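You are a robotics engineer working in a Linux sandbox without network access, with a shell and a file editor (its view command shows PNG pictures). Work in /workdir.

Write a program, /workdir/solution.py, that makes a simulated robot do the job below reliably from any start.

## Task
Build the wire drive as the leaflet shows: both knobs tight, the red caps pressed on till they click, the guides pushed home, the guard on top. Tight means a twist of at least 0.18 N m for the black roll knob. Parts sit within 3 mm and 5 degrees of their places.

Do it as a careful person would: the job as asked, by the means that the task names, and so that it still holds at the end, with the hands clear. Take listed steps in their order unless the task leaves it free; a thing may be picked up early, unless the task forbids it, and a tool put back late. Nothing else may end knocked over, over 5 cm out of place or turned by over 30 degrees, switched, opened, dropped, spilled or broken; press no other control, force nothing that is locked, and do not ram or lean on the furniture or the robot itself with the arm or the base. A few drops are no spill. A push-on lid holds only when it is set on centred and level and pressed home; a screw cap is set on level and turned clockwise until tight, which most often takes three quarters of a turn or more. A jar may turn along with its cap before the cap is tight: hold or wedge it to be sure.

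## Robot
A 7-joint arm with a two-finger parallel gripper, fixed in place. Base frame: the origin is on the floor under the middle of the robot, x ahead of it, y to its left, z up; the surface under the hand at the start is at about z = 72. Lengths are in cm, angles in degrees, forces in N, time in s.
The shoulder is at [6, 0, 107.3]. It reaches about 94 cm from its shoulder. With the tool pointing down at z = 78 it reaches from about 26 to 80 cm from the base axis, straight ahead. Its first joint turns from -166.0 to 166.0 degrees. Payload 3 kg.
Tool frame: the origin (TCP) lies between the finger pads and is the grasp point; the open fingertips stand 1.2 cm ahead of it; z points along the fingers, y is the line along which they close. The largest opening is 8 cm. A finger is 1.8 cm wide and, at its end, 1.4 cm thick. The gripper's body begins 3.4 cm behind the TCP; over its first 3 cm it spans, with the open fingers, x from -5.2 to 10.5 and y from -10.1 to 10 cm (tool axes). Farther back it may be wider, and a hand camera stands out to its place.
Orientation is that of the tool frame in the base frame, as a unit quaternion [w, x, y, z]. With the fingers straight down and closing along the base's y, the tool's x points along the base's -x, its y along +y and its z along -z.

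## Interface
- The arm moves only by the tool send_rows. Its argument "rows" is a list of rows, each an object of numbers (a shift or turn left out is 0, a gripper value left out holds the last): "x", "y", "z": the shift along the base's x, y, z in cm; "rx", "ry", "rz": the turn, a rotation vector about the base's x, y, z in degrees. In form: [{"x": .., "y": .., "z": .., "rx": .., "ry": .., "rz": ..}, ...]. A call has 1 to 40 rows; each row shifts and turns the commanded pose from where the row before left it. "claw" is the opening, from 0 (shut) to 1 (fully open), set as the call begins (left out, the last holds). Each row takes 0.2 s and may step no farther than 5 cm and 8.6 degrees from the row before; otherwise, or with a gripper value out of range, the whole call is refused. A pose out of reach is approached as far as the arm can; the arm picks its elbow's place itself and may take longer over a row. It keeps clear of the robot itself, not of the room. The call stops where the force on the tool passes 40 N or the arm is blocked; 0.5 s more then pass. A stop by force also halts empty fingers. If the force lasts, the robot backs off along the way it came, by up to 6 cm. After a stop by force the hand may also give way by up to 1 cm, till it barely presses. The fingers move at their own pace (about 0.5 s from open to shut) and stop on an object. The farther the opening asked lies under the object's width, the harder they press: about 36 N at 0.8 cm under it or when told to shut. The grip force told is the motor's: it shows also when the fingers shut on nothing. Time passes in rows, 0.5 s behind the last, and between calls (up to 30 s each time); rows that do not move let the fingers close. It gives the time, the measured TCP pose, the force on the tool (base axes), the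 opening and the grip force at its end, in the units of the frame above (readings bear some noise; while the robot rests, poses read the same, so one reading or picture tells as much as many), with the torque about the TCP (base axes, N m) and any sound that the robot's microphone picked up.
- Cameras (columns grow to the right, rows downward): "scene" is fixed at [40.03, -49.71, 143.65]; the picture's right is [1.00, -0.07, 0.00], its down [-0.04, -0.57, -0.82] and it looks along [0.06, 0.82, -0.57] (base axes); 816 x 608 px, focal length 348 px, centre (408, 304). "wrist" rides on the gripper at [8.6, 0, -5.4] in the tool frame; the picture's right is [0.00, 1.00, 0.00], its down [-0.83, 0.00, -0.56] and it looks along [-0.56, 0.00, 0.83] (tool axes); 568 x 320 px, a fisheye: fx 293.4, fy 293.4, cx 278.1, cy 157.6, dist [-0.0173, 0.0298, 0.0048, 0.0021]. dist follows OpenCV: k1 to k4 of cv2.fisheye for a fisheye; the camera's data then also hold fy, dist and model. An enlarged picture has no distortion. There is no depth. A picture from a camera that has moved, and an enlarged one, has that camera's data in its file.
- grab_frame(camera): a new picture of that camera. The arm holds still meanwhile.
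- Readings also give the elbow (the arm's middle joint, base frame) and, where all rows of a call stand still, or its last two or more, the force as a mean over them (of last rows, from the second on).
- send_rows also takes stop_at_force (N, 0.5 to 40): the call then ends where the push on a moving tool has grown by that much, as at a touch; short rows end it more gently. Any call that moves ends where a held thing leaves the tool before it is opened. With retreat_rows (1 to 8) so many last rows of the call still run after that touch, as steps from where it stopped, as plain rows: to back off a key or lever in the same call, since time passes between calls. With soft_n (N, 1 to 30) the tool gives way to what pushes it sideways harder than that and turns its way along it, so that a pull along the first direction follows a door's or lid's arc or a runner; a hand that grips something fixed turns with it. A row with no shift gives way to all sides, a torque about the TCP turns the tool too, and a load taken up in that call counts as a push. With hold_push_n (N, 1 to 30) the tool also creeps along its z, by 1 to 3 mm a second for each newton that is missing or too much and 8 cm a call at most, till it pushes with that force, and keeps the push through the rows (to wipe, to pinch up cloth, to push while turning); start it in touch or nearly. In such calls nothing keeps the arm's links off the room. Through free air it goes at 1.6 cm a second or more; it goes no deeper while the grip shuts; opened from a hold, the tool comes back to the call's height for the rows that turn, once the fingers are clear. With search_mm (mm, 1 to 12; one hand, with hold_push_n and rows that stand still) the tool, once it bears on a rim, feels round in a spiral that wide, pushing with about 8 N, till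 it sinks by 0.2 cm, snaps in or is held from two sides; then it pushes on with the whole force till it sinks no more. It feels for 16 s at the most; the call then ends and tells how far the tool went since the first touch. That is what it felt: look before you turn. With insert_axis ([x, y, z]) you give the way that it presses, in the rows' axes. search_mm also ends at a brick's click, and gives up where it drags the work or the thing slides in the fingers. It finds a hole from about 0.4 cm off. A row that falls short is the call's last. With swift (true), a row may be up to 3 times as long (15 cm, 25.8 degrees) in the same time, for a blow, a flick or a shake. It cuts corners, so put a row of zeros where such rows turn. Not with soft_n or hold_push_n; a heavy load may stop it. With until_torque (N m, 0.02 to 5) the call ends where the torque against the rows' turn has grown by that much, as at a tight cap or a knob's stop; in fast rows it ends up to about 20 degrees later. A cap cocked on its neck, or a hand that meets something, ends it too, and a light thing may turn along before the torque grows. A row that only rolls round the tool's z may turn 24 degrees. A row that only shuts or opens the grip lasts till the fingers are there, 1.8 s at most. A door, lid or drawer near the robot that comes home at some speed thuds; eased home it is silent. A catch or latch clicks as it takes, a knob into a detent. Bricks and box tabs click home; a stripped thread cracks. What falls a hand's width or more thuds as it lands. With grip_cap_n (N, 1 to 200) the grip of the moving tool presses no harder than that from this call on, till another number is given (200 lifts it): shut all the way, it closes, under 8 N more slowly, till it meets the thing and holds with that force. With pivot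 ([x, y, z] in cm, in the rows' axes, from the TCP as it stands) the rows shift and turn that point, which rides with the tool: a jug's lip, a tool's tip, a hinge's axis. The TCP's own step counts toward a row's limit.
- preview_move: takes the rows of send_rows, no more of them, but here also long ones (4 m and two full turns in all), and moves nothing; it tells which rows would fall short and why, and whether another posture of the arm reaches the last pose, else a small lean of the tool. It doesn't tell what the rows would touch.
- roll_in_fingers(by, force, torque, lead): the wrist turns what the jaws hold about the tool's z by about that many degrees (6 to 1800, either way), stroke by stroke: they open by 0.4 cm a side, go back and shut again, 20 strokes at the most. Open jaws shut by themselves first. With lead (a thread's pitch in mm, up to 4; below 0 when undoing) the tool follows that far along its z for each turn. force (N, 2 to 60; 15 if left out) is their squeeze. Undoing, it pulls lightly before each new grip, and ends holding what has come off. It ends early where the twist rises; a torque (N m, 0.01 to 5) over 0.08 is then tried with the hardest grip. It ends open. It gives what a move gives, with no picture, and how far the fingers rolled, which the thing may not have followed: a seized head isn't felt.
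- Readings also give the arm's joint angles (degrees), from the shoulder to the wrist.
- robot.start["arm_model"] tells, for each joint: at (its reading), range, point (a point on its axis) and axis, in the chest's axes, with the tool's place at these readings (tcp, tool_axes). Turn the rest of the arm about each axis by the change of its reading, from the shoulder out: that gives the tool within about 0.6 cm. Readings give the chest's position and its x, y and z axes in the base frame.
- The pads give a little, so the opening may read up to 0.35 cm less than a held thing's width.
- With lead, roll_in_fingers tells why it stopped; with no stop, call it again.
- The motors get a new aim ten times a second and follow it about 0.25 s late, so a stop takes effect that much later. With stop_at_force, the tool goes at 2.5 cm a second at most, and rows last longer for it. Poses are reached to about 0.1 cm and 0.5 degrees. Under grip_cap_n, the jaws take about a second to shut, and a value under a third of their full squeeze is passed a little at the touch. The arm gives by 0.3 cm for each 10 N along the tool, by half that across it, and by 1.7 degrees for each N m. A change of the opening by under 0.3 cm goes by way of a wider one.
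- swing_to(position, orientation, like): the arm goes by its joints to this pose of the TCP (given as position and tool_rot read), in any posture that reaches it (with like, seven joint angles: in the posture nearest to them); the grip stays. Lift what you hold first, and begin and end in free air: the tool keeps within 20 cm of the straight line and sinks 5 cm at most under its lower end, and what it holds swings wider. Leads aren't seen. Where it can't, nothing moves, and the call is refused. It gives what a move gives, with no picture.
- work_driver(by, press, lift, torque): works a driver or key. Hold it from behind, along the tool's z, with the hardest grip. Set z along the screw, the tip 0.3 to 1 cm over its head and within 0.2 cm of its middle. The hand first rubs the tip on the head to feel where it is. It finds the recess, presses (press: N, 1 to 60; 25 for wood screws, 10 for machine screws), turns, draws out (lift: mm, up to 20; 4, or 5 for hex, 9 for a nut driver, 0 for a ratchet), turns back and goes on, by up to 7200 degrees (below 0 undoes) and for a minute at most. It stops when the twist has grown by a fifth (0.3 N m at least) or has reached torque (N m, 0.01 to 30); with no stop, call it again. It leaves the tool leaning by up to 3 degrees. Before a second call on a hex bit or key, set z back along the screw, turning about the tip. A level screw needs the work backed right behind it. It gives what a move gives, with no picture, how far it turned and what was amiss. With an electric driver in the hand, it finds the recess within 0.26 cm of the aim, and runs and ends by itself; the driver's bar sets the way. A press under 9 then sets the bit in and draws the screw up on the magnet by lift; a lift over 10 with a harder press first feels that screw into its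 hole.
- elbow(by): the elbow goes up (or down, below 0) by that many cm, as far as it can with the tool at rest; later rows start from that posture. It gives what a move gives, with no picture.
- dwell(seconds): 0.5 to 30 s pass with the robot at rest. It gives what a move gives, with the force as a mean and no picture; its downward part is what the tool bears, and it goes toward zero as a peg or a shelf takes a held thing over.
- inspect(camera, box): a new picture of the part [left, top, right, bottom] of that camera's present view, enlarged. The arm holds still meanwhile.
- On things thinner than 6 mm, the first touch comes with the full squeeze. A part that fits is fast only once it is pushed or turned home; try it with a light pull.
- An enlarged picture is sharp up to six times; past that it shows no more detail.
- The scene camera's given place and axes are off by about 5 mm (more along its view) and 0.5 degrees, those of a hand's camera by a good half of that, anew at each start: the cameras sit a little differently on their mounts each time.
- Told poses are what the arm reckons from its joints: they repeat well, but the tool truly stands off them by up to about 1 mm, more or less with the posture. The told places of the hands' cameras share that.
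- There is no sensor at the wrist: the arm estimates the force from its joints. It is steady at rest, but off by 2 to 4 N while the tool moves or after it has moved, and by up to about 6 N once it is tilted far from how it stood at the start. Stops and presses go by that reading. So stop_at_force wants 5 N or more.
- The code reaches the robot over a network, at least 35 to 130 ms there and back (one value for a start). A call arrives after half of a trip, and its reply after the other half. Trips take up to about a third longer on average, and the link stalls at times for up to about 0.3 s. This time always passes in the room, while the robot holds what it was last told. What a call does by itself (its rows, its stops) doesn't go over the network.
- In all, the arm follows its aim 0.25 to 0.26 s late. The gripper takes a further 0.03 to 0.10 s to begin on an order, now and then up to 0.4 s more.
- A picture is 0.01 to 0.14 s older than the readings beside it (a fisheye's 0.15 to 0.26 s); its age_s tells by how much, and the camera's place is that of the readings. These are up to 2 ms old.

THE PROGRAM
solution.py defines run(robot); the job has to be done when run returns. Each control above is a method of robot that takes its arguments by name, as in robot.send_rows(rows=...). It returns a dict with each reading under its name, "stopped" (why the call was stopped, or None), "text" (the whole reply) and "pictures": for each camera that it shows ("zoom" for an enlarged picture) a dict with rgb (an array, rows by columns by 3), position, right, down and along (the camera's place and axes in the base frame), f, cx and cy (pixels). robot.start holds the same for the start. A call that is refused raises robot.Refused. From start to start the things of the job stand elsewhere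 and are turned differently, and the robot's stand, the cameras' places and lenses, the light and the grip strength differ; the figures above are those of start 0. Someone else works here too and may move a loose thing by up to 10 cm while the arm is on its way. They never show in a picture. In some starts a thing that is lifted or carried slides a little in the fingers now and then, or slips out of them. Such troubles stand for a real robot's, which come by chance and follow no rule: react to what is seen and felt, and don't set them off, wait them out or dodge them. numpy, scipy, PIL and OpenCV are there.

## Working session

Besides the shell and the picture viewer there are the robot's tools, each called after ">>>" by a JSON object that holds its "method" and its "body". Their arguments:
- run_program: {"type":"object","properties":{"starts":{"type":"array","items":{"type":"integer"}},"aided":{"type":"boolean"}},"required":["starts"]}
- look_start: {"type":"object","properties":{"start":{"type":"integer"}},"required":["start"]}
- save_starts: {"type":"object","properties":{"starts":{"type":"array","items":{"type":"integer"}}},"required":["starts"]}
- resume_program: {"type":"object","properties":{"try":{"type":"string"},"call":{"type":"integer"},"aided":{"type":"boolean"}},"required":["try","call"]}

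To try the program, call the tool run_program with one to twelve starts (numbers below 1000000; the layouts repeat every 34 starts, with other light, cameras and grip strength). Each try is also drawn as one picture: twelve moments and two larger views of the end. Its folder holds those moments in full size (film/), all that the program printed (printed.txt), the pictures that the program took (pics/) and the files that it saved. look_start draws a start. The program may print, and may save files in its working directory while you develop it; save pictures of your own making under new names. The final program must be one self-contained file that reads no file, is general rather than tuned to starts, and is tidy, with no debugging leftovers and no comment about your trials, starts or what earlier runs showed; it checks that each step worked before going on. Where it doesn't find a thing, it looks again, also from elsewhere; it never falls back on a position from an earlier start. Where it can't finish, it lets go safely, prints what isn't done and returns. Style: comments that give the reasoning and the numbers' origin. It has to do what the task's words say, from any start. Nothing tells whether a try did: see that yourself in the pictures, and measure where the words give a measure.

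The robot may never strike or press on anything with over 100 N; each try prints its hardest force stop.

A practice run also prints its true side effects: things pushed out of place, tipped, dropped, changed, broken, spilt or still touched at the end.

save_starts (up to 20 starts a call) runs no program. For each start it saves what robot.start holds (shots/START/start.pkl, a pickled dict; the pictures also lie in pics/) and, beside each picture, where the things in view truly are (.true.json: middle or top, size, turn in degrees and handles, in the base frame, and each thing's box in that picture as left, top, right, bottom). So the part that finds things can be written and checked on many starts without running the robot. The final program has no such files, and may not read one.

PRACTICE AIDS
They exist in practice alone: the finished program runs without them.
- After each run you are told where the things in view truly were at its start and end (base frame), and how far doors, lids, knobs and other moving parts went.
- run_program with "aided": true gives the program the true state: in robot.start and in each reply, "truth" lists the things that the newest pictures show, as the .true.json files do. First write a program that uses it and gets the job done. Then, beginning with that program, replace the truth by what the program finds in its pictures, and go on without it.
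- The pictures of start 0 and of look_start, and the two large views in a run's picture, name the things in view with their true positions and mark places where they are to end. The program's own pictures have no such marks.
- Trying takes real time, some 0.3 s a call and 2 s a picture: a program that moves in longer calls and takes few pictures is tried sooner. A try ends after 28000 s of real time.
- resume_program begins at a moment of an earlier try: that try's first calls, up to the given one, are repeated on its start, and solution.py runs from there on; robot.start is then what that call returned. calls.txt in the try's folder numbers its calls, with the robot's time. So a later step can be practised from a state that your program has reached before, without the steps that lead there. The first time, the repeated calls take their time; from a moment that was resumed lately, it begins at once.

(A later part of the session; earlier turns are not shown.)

```bash
cd /workdir && wc -l src/*.py dev/*.py && cat dev/build.sh
```

```text
    11 src/00_head.py
   217 src/10_geometry.py
    93 src/20_view.py
    86 src/25_fit.py
   177 src/30_models.py
   196 src/35_find.py
   173 src/50_arm.py
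   203 src/55_plan.py
   127 src/70_build.py
    54 dev/aid.py
    66 dev/base0.py
    28 dev/col.py
    38 dev/collect.py
    22 dev/e1.py
    26 dev/e2.py
    37 dev/e3.py
    11 dev/grid.py
    17 dev/idf.py
     9 dev/idf2.py
    26 dev/idg.py
    17 dev/idg2.py
   116 dev/idh.py
    42 dev/idp.py
    33 dev/idp2.py
    13 dev/idq.py
  1283 dev/lib.py
    14 dev/m1.py
    52 dev/m2.py
    12 dev/mont.py
    15 dev/ortho0.py
    15 dev/show.py
    26 dev/t_find.py
    19 dev/tab.py
    15 dev/tab2.py
    22 dev/util.py
    35 dev/x1.py
  3346 total
#!/bin/bash
cd /workdir; cat src/*.py "$@" > solution.py; cat src/*.py > dev/lib.py; python3 -c "import ast;ast.parse(open('solution.py').read())"
```

```bash
cd /workdir && cat src/00_head.py src/10_geometry.py src/20_view.py
```

```text
"""Builds the wire drive in the leaflet's order."""

from copy import copy
from dataclasses import dataclass
from functools import cached_property, lru_cache
from itertools import compress

import cv2
import numpy as np
from scipy.spatial import ConvexHull
from scipy.spatial.transform import Rotation


# ---------------------------------------------------------------------------
# Geometry (cm and degrees throughout)
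# ---------------------------------------------------------------------------

EX, EY, EZ = np.eye(3)


def turn(vector):
    """Rotation matrix of a rotation vector given in degrees."""
    return Rotation.from_rotvec(vector, degrees=True).as_matrix()


def turn_vector(matrix):
    return Rotation.from_matrix(matrix).as_rotvec(degrees=True)


def unit(v):
    return v / (np.linalg.norm(v, axis=-1, keepdims=True) + 1e-12)


def wrap(angle, period=360):
    return (angle + period / 2) % period - period / 2


def heading(v):
    return np.degrees(np.arctan2(v[1], v[0]))


def angle_between(a, b):
    return np.degrees(np.arccos(np.clip(unit(a) @ unit(b), -1, 1)))


def shortest_turn(a, b):
    """The smallest rotation that takes direction a to direction b."""
    axis = np.cross(a, b)
    if np.linalg.norm(axis) < 1e-6:
        axis = np.cross(a, EX if abs(a[0]) < 0.9 else EY)
    return turn(unit(axis) * angle_between(a, b))


class Pose:
    """A rigid placement: pose * pose chains them, pose(points) maps points."""

    def __init__(self, p=(0, 0, 0), R=np.eye(3)):
        self.p, self.R = np.array(p, float), np.array(R, float)

    def __mul__(self, other):
        return Pose(self(other.p), self.R @ other.R)

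    def __call__(self, points):
        return np.asarray(points, float) @ self.R.T + self.p

    def local(self, points):
        return (np.asarray(points, float) - self.p) @ self.R

    def inverse(self):
        return Pose(-self.p @ self.R, self.R.T)

    def shifted(self, by):
        return Pose(self.p + by, self.R)

    @property
    def axis(self):
        return self.R[:, 2]

    @property
    def yaw(self):
        return heading(self.R[:, 0])


def level(p, yaw=0.0):
    return Pose(p, turn(EZ * yaw))


class Solid:
    """A union of convex pieces. Each is the planes of its faces (outward normal and
    offset) and a wire of points along its sharp edges."""

    def __init__(self, pieces=()):
        self.pieces = list(pieces)

    def __add__(self, other):
        return Solid(self.pieces + other.pieces)

    @cached_property
    def planes(self):
        return np.vstack([planes for planes, _ in self.pieces])

    @cached_property
    def wire(self):
        return np.vstack([wire for _, wire in self.pieces])

    def per_piece(self, operation, values):
        starts = np.cumsum([0] + [len(planes) for planes, _ in self.pieces[:-1]])
        return operation.reduceat(values, starts, axis=1)

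    def placed(self, pose):
        turned = [(planes[:, :3] @ pose.R.T, planes[:, 3], wire) for planes, wire in self.pieces]
        return Solid((np.c_[normals, offsets - normals @ pose.p], pose(wire)) for normals, offsets, wire in turned)

    def heights(self, points):
        return np.atleast_2d(points) @ self.planes[:, :3].T + self.planes[:, 3]

    def distance(self, points):
        """Distance of each point from the surface, below zero inside. Off corners it errs low."""
        if not self.pieces:
            return np.full(len(np.atleast_2d(points)), np.inf)
        return self.per_piece(np.maximum, self.heights(points)).min(1)

    def near(self, points, reach):
        """The pieces within reach of any of the points."""
        if not self.pieces:
            return self
        close = self.per_piece(np.maximum, self.heights(points)).min(0) < reach
        return Solid(compress(self.pieces, close))

    def gap(self, other, pose, limit=2.0):
        """The gap between another solid and this one at the pose, if less than the limit."""
        if not other.pieces:
            return limit
        theirs = pose.local(other.wire)
        theirs = theirs[((theirs > self.wire.min(0) - limit) & (theirs < self.wire.max(0) + limit)).all(1)]
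        return min(self.distance(theirs).min(initial=limit), other.distance(pose(self.wire)).min())

    def hides(self, points, eye, grow):
        """Which points it hides from the eye, with its faces moved out by `grow`."""
        if not self.pieces or not len(points):
            return np.zeros(len(points), bool)
        start = self.heights(points) - grow
        rise = self.heights(eye) - grow - start
        crossing = -start / np.where(abs(rise) < 1e-9, 1e-9, rise)
        enter = self.per_piece(np.maximum, np.where(rise < 0, crossing, 0))
        leave = self.per_piece(np.minimum, np.where(rise < 0, 1, crossing))
        return (np.maximum(enter, 0) < np.minimum(leave, 1)).any(1)


def convex(corners, spacing=0.4):
    hull = ConvexHull(corners)
    wire = [hull.points[hull.vertices]]
    for face, neighbours in enumerate(hull.neighbors):
        for k, other in enumerate(neighbours):
            if face < other and angle_between(hull.equations[face, :3], hull.equations[other, :3]) > 25:
                a, b = hull.points[np.delete(hull.simplices[face], k)]
                wire.append(np.linspace(a, b, int(np.linalg.norm(b - a) / spacing) + 2)[1:-1])
    return Solid([(np.unique(hull.equations.round(5), axis=0), np.vstack(wire))])


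def grid(*ticks):
    return np.stack(np.meshgrid(*ticks, indexing="ij"), -1).reshape(-1, len(ticks))


def box(x, y, z, spacing=0.4):
    """A box from its (from, to) spans along x, y and z."""
    return convex(grid(x, y, z), spacing)


def cylinder(radius, z0, z1, x=0.0, y=0.0):
    return convex(np.vstack([ring(radius, z, 16, x, y)[:, :3] for z in (z0, z1)]), 1.0)


def union(solids):
    return sum(solids, Solid())


# Edges are arrays with one row for each sample: its point, then its direction.

def line(a, b, n):
    a, b = np.array(a, float), np.array(b, float)
    along = 0.05 + 0.9 * (np.arange(n) + 0.5) / n       # corners are left out
    return np.c_[a + along[:, None] * (b - a), np.tile(unit(b - a), (n, 1))]


def polygon(corners, z, n):
    return np.vstack([line([*a, z], [*b, z], n) for a, b in zip(corners, np.roll(corners, -1, 0))])


def rectangle(x, y, z, n):
    return polygon([(x[0], y[0]), (x[1], y[0]), (x[1], y[1]), (x[0], y[1])], z, n)


def hexagon(across_flats, z, n, x=0.0, y=0.0):
    """Its corners point along y."""
    t = np.radians(np.arange(30, 390, 60))
    return polygon(across_flats / 3 ** 0.5 * np.c_[np.cos(t), np.sin(t)] + [x, y], z, n)


def ring(radius, z, n, x=0.0, y=0.0):
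    t = np.arange(n) * 2 * np.pi / n
    c, s = np.cos(t), np.sin(t)
    return np.c_[x + radius * c, y + radius * s, z + 0 * t, -s, c, 0 * t]


def lobes(radius, depth, z, count=8):
    """A wavy ring, with a crest on x."""
    t = np.arange(6 * count) * np.pi / (3 * count)
    r, dr = radius + depth * np.cos(count * t), -count * depth * np.sin(count * t)
    c, s = np.cos(t), np.sin(t)
    return np.c_[r * c, r * s, z + 0 * t, unit(np.c_[dr * c - r * s, dr * s + r * c, 0 * t])]


def cuboid(x, y, z, n):
    uprights = [line([a, b, z[0]], [a, b, z[1]], n) for a in x for b in y]
    return np.vstack([rectangle(x, y, height, n) for height in z] + uprights)


def flanks(eye, radius, z0, z1, x=0.0, y=0.0):
    """The two lines along which an upright cylinder's wall turns from the eye."""
    d = eye[:2] - [x, y]
    towards, spread = np.arctan2(d[1], d[0]), np.arccos(min(1, radius / (np.hypot(*d) + 1e-9)))
    feet = [(x + radius * np.cos(t), y + radius * np.sin(t)) for t in (towards - spread, towards + spread)]
    return np.vstack([line([*foot, z0], [*foot, z1], 6) for foot in feet])


def moved_edges(pose, edges):
    return np.c_[pose(edges[:, :3]), edges[:, 3:] @ pose.R.T]


# ---------------------------------------------------------------------------
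# Pictures
# ---------------------------------------------------------------------------

class View:
    """One picture with its camera. `tool` is the hand's pose for wrist pictures."""

    def __init__(self, picture, tool=None):
        self.rgb = picture["rgb"]
        self.f, self.centre = picture["f"], np.array([picture["cx"], picture["cy"]])
        self.fisheye = picture.get("dist")
        axes = np.array([picture[k] for k in ("right", "down", "along")], float).T
        self.told = self.camera = Pose(picture["position"], Rotation.from_matrix(axes).as_matrix())
        self.tool = tool
        self.size = np.array(self.rgb.shape[1::-1])
        self.known_slopes = {}

    def remounted(self, correction):
        """Corrects the camera's told place by a pose given in the tool frame."""
        self.camera = self.tool * correction * self.tool.inverse() * self.told
        return self

    def within(self, frame):
        """The same picture, with the camera's place given in another frame."""
        view = copy(self)
        view.camera = frame.inverse() * self.camera
        return view

    @property
    def eye(self):
        return self.camera.p

    def pixels(self, points):
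        q = self.camera.local(points)
        if self.fisheye is None:
            return self.centre + self.f * q[..., :2] / np.maximum(q[..., 2:], 1e-3)
        angle = np.arctan2(np.linalg.norm(q[..., :2], axis=-1), q[..., 2])
        bent = angle * (1 + sum(k * angle ** (2 * i + 2) for i, k in enumerate(self.fisheye)))
        return self.centre + self.f * bent[..., None] * unit(q[..., :2])

    def inside(self, pixels, border=3):
        return ((pixels > border) & (pixels < self.size - 1 - border)).all(-1)

    def on_plane(self, pixels, z):
        """Where the rays of an undistorted picture meet the level plane at z."""
        q = (np.asarray(pixels, float) - self.centre) / self.f
        rays = np.concatenate([q, np.ones_like(q[..., :1])], -1) @ self.camera.R.T
        return self.eye + rays * (z - self.eye[2]) / np.minimum(rays[..., 2:], -1e-3)

    def scale(self, point):
        """Pixels per cm at that point."""
        return self.f / max(self.camera.local(point)[2], 1.0)

    @cached_property
    def smooth(self):
        # The root evens out contrast, so that edges between dark faces count too.
        return cv2.GaussianBlur(np.sqrt(self.rgb.astype(np.float32) + 4), (0, 0), 1.0)

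    def slopes(self, blur):
        """Products of the blurred picture's slopes (xx, yy, xy), from which the contrast
        across any direction follows."""
        if blur not in self.known_slopes:
            image = cv2.GaussianBlur(self.smooth, (0, 0), blur) * blur
            dx, dy = (cv2.Sobel(image, -1, *order, ksize=1) for order in ((1, 0), (0, 1)))
            self.known_slopes[blur] = np.stack([(dx * dx).sum(2), (dy * dy).sum(2), (dx * dy).sum(2)], -1) / 4
        return self.known_slopes[blur]

    def project_edges(self, edges):
        """Pixels of edge samples and the edges' normals in the picture."""
        at = self.pixels(edges[..., :3])
        along = unit(self.pixels(edges[..., :3] + 0.01 * edges[..., 3:]) - at)
        return at, along[..., ::-1] * [1, -1]

    def find_edges(self, at, normal, reach):
        """Distance along each normal to the best edge within reach, and its strength."""
        steps = np.arange(-reach - 1, reach + 1.01, 0.5)
        across = at[:, None] + steps[:, None] * normal[:, None]
        along = (normal[:, ::-1] * [1, -1])[:, None]
        profile = np.mean([sample(self.smooth, across + k * along, cv2.INTER_CUBIC) for k in (-2, 0, 2)], 0)
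        slope = np.linalg.norm(profile[:, 2:] - profile[:, :-2], axis=2)
        mid = slope[:, 1:-1]
        merit = ((mid >= slope[:, 2:]) & (mid > slope[:, :-2])) * mid * np.exp(-(steps[2:-2] / reach) ** 2)
        rows, best = np.arange(len(at)), merit.argmax(1)
        before, peak, after = (slope[rows, best + k] for k in range(3))
        fine = np.clip(0.25 * (before - after) / np.minimum(before - 2 * peak + after, -1e-6), -0.25, 0.25)
        return steps[best + 2] + fine, peak * (merit.max(1) > 0)


def sample(image, pixels, how=cv2.INTER_LINEAR):
    """The image's values at a two-dimensional array of pixels."""
    return cv2.remap(image, np.clip(pixels, -9, 9999).astype(np.float32), None, how, borderMode=cv2.BORDER_REPLICATE)
```

```bash
cd /workdir && cat src/25_fit.py src/30_models.py
```

```text
# ---------------------------------------------------------------------------
# Fitting shapes to pictures
# ---------------------------------------------------------------------------

class Shape:
    """A thing's solid and its sharp edges. `walls` are its upright cylinders
    (radius, from, to, x, y), whose outline depends on where the eye is."""

    def __init__(self, edges, walls=(), solids=()):
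        self.edges, self.walls = np.vstack(edges), walls
        self.solid = union(list(solids) + [cylinder(*wall) for wall in walls])

    def visible_edges(self, view, pose, screens):
        """The edge samples that the view shows past the screens, in the thing's own frame."""
        eye = pose.local(view.eye)
        edges = np.vstack([self.edges] + [flanks(eye, *wall) for wall in self.walls])
        edges = edges[view.inside(view.pixels(pose(edges[:, :3])))]
        edges = edges[~self.solid.hides(edges[:, :3], eye, -0.02)]      # shrunk, to spare its own edges
        return edges[~screens.hides(pose(edges[:, :3]), view.eye, 0.04)]


class Pairing:
    """A shape's edges, each paired with the best edge near it in one picture."""

    def __init__(self, view, shape, pose, reach, screens):
        self.view, self.reach = view, max(2.5, reach * view.scale(pose.p))
        edges = shape.visible_edges(view, pose, screens)
        at, self.normal = view.project_edges(moved_edges(pose, edges))
        offset, strength = view.find_edges(at, self.normal, self.reach) if len(edges) else np.zeros((2, 0))
        self.points, self.found = edges[:, :3], at + offset[:, None] * self.normal
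        self.weight = np.clip((strength - 0.08) / 0.3, 0, 1)     # grain stays under 0.08

    def misses(self, pose):
        return ((self.view.pixels(pose(self.points)) - self.found) * self.normal).sum(1)

    def agreement(self, pose):
        """For each edge sample, from 0 to 1: whether the picture has an edge right there."""
        return np.sqrt(self.weight) * np.exp(-(self.misses(pose) / (0.6 * self.reach)) ** 2)


def nudged(pose, x):
    """The pose shifted and turned about its origin by x, in the base's axes."""
    return Pose(pose.p + x[:3], turn(x[3:]) @ pose.R)


def fit(shape, pose, views, spread, reaches, screens=Solid()):
    """Moves a shape till its edges lie on those in the views, looking for them within
    ever smaller reaches. `spread` says how far each of its six freedoms may be off.
    Returns the pose and the share of its edges that the pictures bear out."""
    x, spread = np.zeros(6), np.maximum(spread, 1e-5)
    for reach in reaches:
        pairs = [Pairing(view, shape, nudged(pose, x), reach, screens) for view in views]
        weight = np.concatenate([pair.weight for pair in pairs])
        if len(weight) < 8:
            return pose, 0.0
        width = np.concatenate([np.full(len(pair.weight), pair.reach / 3) for pair in pairs])

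        def misses(y):
            return np.concatenate([pair.misses(nudged(pose, y)) for pair in pairs]) / width

        miss = misses(x)
        slope = np.array([misses(x + 1e-3 * step) - miss for step in np.eye(6)]).T / 1e-3
        change = np.zeros(6)
        for _ in range(5):
            # Far-off pairs are mostly mistaken ones, so they count less and less.
            trust = 0.3 * weight / (1 + (miss + slope @ change) ** 2) ** 2
            change = -np.linalg.solve(slope.T @ (slope * trust[:, None]) + np.diag(spread ** -2.0),
                                      slope.T @ (trust * miss) + x / spread ** 2)
        x += change
    pose = nudged(pose, x)
    return pose, float(np.concatenate([pair.agreement(pose) for pair in pairs]).mean())


def rate_shifts(shape, pose, view, shifts, blur, screens=Solid()):
    """Rates each shift of a shape by how much edge the picture has under its edges."""
    edges = moved_edges(pose, shape.visible_edges(view, pose, screens))
    if len(edges) < 8:
        return np.zeros(len(shifts))
    at, normal = view.project_edges(edges)
    per_cm = (view.pixels(edges[:, None, :3] + 0.1 * np.eye(3)) - at[:, None]) / 0.1
    at = at + (shifts @ per_cm.transpose(1, 0, 2).reshape(3, -1)).reshape(len(shifts), -1, 2)
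    slopes = sample(view.slopes(max(1, round(blur * view.scale(pose.p)))), at)
    across = np.einsum("snk,nk->sn", slopes, np.float32(np.c_[normal ** 2, 2 * normal.prod(1)]))
    return np.tanh(np.sqrt(abs(across))).mean(1)


# ---------------------------------------------------------------------------
# The things. Their sizes were measured in close-up pictures, the order of work is the leaflet's.
# ---------------------------------------------------------------------------

TABLE = 72.0
BOARD_TOP = TABLE + 1.2
PLATE_TOP = TABLE + 6.2
ALONG_X = Pose(R=turn(EY * 90))     # lays a shape's z along x
SHAFTS = [(-3.4, -2.03), (3.4, -2.03)]
AXLES = [(-3.4, 2.03), (3.4, 2.03)]
PINS = [(-7.2, -4.2), (7.2, 4.2)]
WIRE_HEIGHT = 1.0
BOSS_FACE = 7.4


def housing_shape():
    """Its origin is the middle of the plate's top; x runs from IN to OUT, y towards the motor."""
    plate = (-8.5, 8.5), (-5.5, 5.5)
    arrow = [(-1.79, -4.92), (1.82, -4.92), (1.82, -5.28), (2.7, -4.8), (1.82, -4.32), (1.82, -4.68), (-1.79, -4.68)]
    edges = [rectangle(*plate, 0, 24), rectangle(*plate, -1, 8), rectangle((-0.835, 0.835), (-0.535, 0.535), 0, 8),
             polygon(arrow, 0, 5)]
    motor = cylinder(2.0, 5.0, 11.8).placed(Pose([0, 0, -3.4], turn(EX * -90)))
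    solids = [box(*plate, (-1, 0)), box((-7, 7), (-5, 5), (-6, -1), 2), box((-8.5, 8.5), (-6, 6), (-6.2, -5.8)), motor]
    walls = []
    for x, y in SHAFTS:
        hexagonal = hexagon(1.2, 1.335, 3, x, y)
        edges += [hexagonal, ring(0.183, 2.59, 12, x, y)]
        solids += [cylinder(0.62, 0, 1.335, x, y)]
        walls += [(0.3, 1.7, 2.45, x, y)]
    for x, y in AXLES:
        edges += [ring(1.0, 0.39, 24, x, y), ring(0.293, 2.47, 12, x, y)]
        solids += [cylinder(1.0, 0, 0.39, x, y)]
        walls += [(0.49, 0.39, 1.7, x, y), (0.4, 1.7, 2.35, x, y)]
    for side in (-1, 1):
        boss = (side * 6.01, side * 7.39), (-1.185, 1.185), (0, 2.16)
        edges += [cuboid(*boss, 5)] + [moved_edges(ALONG_X, ring(0.464, x, 12, -WIRE_HEIGHT)) for x in boss[0]]
        solids += [box(*boss)]
    for x, y in grid((-7.2, 7.2), (-4.2, 4.2)):
        edges += [ring(0.6, 5.0, 20, x, y)]
        walls += [(0.6, 0, 5.0, x, y)]
    for x, y in PINS:
        edges += [ring(0.175, 6.0, 10, x, y)]
        walls += [(0.35, 5.0, 5.6, x, y)]
        solids += [cylinder(0.2, 5.6, 6.0, x, y)]
    return Shape(edges, walls, solids)


def board_shape(fittings):
    """Its origin is the middle of its top; y runs away from the robot."""
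    spans = (-8.5, 8.5), (-13.5, 13.5)
    return Shape([rectangle(*spans, 0, 30)], solids=[box(*spans, (-1.2, 0))] + fittings)


def peg(x, y, collar, radius, height):
    return cylinder(1.2, 0, collar, x, y) + cylinder(radius, collar, height, x, y)


def rails(x, y):
    return box((x - 0.8, x + 0.8), (y - 1.1, y + 1.1), (0, 0.3))


HOUSING = housing_shape()
ROLL_BOARD = board_shape(
    [peg(x, -10, 0.75, 0.6, 1.4) + peg(x, -3.5, 0.6, 0.5, 1.4) + cylinder(0.3, 0, 0.8, x, 3.5) for x in (-4.2, 4.2)]
    + [box((2.7, 5.7), (8.8, 11.2), (0, 1.0)), rails(-5.1, 10.1)])
GUARD_BOARD = board_shape(
    [peg(x, -10, 0.5, 0.4, 1.1) for x in (-4.5, 4.5)] + [rails(1.1, -4)]
    + [box((x - 0.4, x + 0.4), (3, 11), (0, 0.75)) for x in (-5, 5)])


@dataclass(eq=False)
class Kind:
    """A sort of part. Its origin is its middle, and it goes into its seat along its -z."""
    name: str
    colour: str
    shape: Shape
    half_height: float
    width: float            # across the jaws
    grip: float = 0.0       # where along its z the pads take it
    period: float = 0       # degrees about z after which it is the same; 0 if round
    reversible: bool = False        # whether both ends are alike
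    patch: np.ndarray = None        # outline of its coloured part, if that isn't all of it

    @cached_property
    def outline(self):
        return self.shape.solid.wire if self.patch is None else self.patch


def guide_shape():
    tip = convex(np.vstack([ring(0.45, -1.5, 16)[:, :3], ring(0.2, -2.15, 16)[:, :3]]))
    return Shape([ring(0.75, 2.145, 28), ring(0.75, 0.16, 28), ring(0.2, -2.145, 12)],
                 [(0.75, 0.16, 2.145), (0.453, -1.5, 0.16)], [tip])


BLOCK_SPANS = (-0.787, 0.787), (-0.489, 0.489), (-1.895, 1.895)
GUARD_SPANS = (-8.2, 8.2), (-5.2, 5.2)

BLOCK = Kind("brass guide block", "brass", Shape(
    [cuboid(*BLOCK_SPANS, 9)] + [moved_edges(ALONG_X, ring(0.12, x, 8)) for x in BLOCK_SPANS[0]],
    solids=[box(*BLOCK_SPANS)]), 1.9, 1.0, grip=1.0, period=180, reversible=True)
WASHER = Kind("brass thrust washer", "brass", Shape(
    [ring(r, z, n) for r, n in ((1.385, 36), (0.828, 24)) for z in (-0.2, 0.2)], [(1.385, -0.2, 0.2)]),
    0.2, 2.8, reversible=True)
DRIVE_ROLL = Kind("blue drive roll", "blue", Shape(
    [e for z in (-1, 1) for e in (ring(2.0, 0.533 * z, 48), hexagon(1.235, 0.6 * z, 5))], [(2.0, -0.533, 0.533)]),
    0.6, 4.0, period=60, reversible=True, patch=ring(1.5, 0.6, 24)[:, :3])
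KNOB = Kind("black roll knob", "black", Shape(
    [ring(0.985, -1.385, 36), ring(0.53, -1.4, 12), lobes(1.222, 0.06, 0.0), lobes(1.222, 0.06, 1.385)],
    [(0.985, -1.385, 0.0)], [cylinder(1.24, 0, 1.385)]), 1.4, 2.5, grip=0.7, period=45)
PRESSURE_ROLL = Kind("black pressure roll", "black", Shape(
    [e for z in (-1, 1) for e in (ring(1.997, 0.57 * z, 48), ring(0.62, 0.6 * z, 20))], [(1.997, -0.57, 0.57)]),
    0.6, 4.0, reversible=True)
CAP = Kind("red axle cap", "red", Shape(
    [ring(0.897, -0.7, 36), ring(0.52, -0.7, 16), ring(0.897, 0.58, 36), ring(0.783, 0.7, 24)],
    [(0.897, -0.7, 0.58)], [cylinder(0.783, 0.58, 0.7)]), 0.7, 1.8)
INLET_GUIDE = Kind("white inlet guide", "white", guide_shape(), 2.15, 1.5, grip=1.25)
OUTLET_GUIDE = Kind("brass outlet guide", "brass", guide_shape(), 2.15, 1.5, grip=1.25)
GUARD = Kind("amber guard", "amber", Shape(
    [rectangle(*GUARD_SPANS, -0.8, 24), ring(0.98, 1.22, 24), ring(0.98, -0.8, 24)]
    + [ring(0.39, -0.8, 12, *pin) for pin in PINS],
    [(0.98, -0.8, 1.2)], [box(*GUARD_SPANS, (-1.2, -0.8))]), 1.2, 2.0, grip=0.4, period=180)
LOOSE_KINDS = [BLOCK, WASHER, DRIVE_ROLL, KNOB, PRESSURE_ROLL, CAP, INLET_GUIDE, OUTLET_GUIDE]


@dataclass(eq=False)
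class Seat:
    """Where a part belongs in the housing's frame, and from how far out along its z it goes in."""
    kind: Kind
    pose: Pose
    run: float


SEATS = (
    [Seat(BLOCK, Pose([0, 0, WIRE_HEIGHT]), 0.9)]
    + [Seat(WASHER, Pose([x, y, 0.2]), 2.6) for x, y in SHAFTS]
    + [Seat(DRIVE_ROLL, Pose([x, y, WIRE_HEIGHT]), 2.2) for x, y in SHAFTS]
    + [Seat(KNOB, Pose([x, y, 3.0]), 1.0) for x, y in SHAFTS]
    + [Seat(PRESSURE_ROLL, Pose([x, y, WIRE_HEIGHT]), 2.1) for x, y in AXLES]
    + [Seat(CAP, Pose([x, y, 2.4]), 0.8) for x, y in AXLES]
    + [Seat(kind, Pose([side * (BOSS_FACE - 0.15), 0, WIRE_HEIGHT], turn(EY * side * 90)), 2.3)
       for kind, side in ((INLET_GUIDE, -1), (OUTLET_GUIDE, 1))]
    + [Seat(GUARD, Pose([0, 0, 6.2]), 1.0)])


# The hand, in the tool frame.

def pad_edges(opening):
    """The dark pads' borders that the wrist camera sees."""
    edges = []
    for side in (-1, 1):
        def at(x, y, z):
            return [x, side * (opening / 2 + y), z]
        edges += [line(at(0.87, 0.932, -0.5), at(0.87, 0.932, 0.85), 14),
                  line(at(-0.83, 0.812, -0.56), at(0.82, 0.812, -0.56), 14),
                  line(at(-0.86, 0.12, -0.56), at(-0.86, 0.7, -0.56), 8),
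                  line(at(0.87, 0.12, 0.95), at(0.87, 0.8, 0.95), 8)]
    return Shape(edges)


FINGER = (convex(np.vstack([grid((-0.9, 0.9), (0, 1.4), (-0.6, 0.95)), grid((-0.6, 0.6), (0, 1.4), [1.2])]))
          + convex(np.vstack([grid((-0.9, 0.9), (0.8, 1.45), [-0.6]), grid((-1.1, 1.1), (1.3, 2.7), [-3.4])])))
PALM = (convex(np.vstack([grid((-1.9, 1.9), (-10.2, 10.2), [-3.4]), grid((-3.1, 3.1), (-10.2, 10.2), (-5.4, -10.6))]), 0.6)
        + box((-5.2, -2.9), (-1.6, 1.6), (-7.8, -4.3), 0.6)
        + box((7.6, 11.0), (-1.5, 1.5), (-8.2, -4.7), 0.6)      # the camera
        + box((3.0, 9.5), (-1.5, 1.5), (-12, -7.5), 1.0)        # its stalk
        + cylinder(5.5, -24, -10.6))


@lru_cache(maxsize=None)
def finger_pair(opening):
    return union(FINGER.placed(level([0, side * opening / 2, 0], 90 - side * 90)) for side in (-1, 1))


def fingers(opening):
    return finger_pair(round(float(opening), 1))
```

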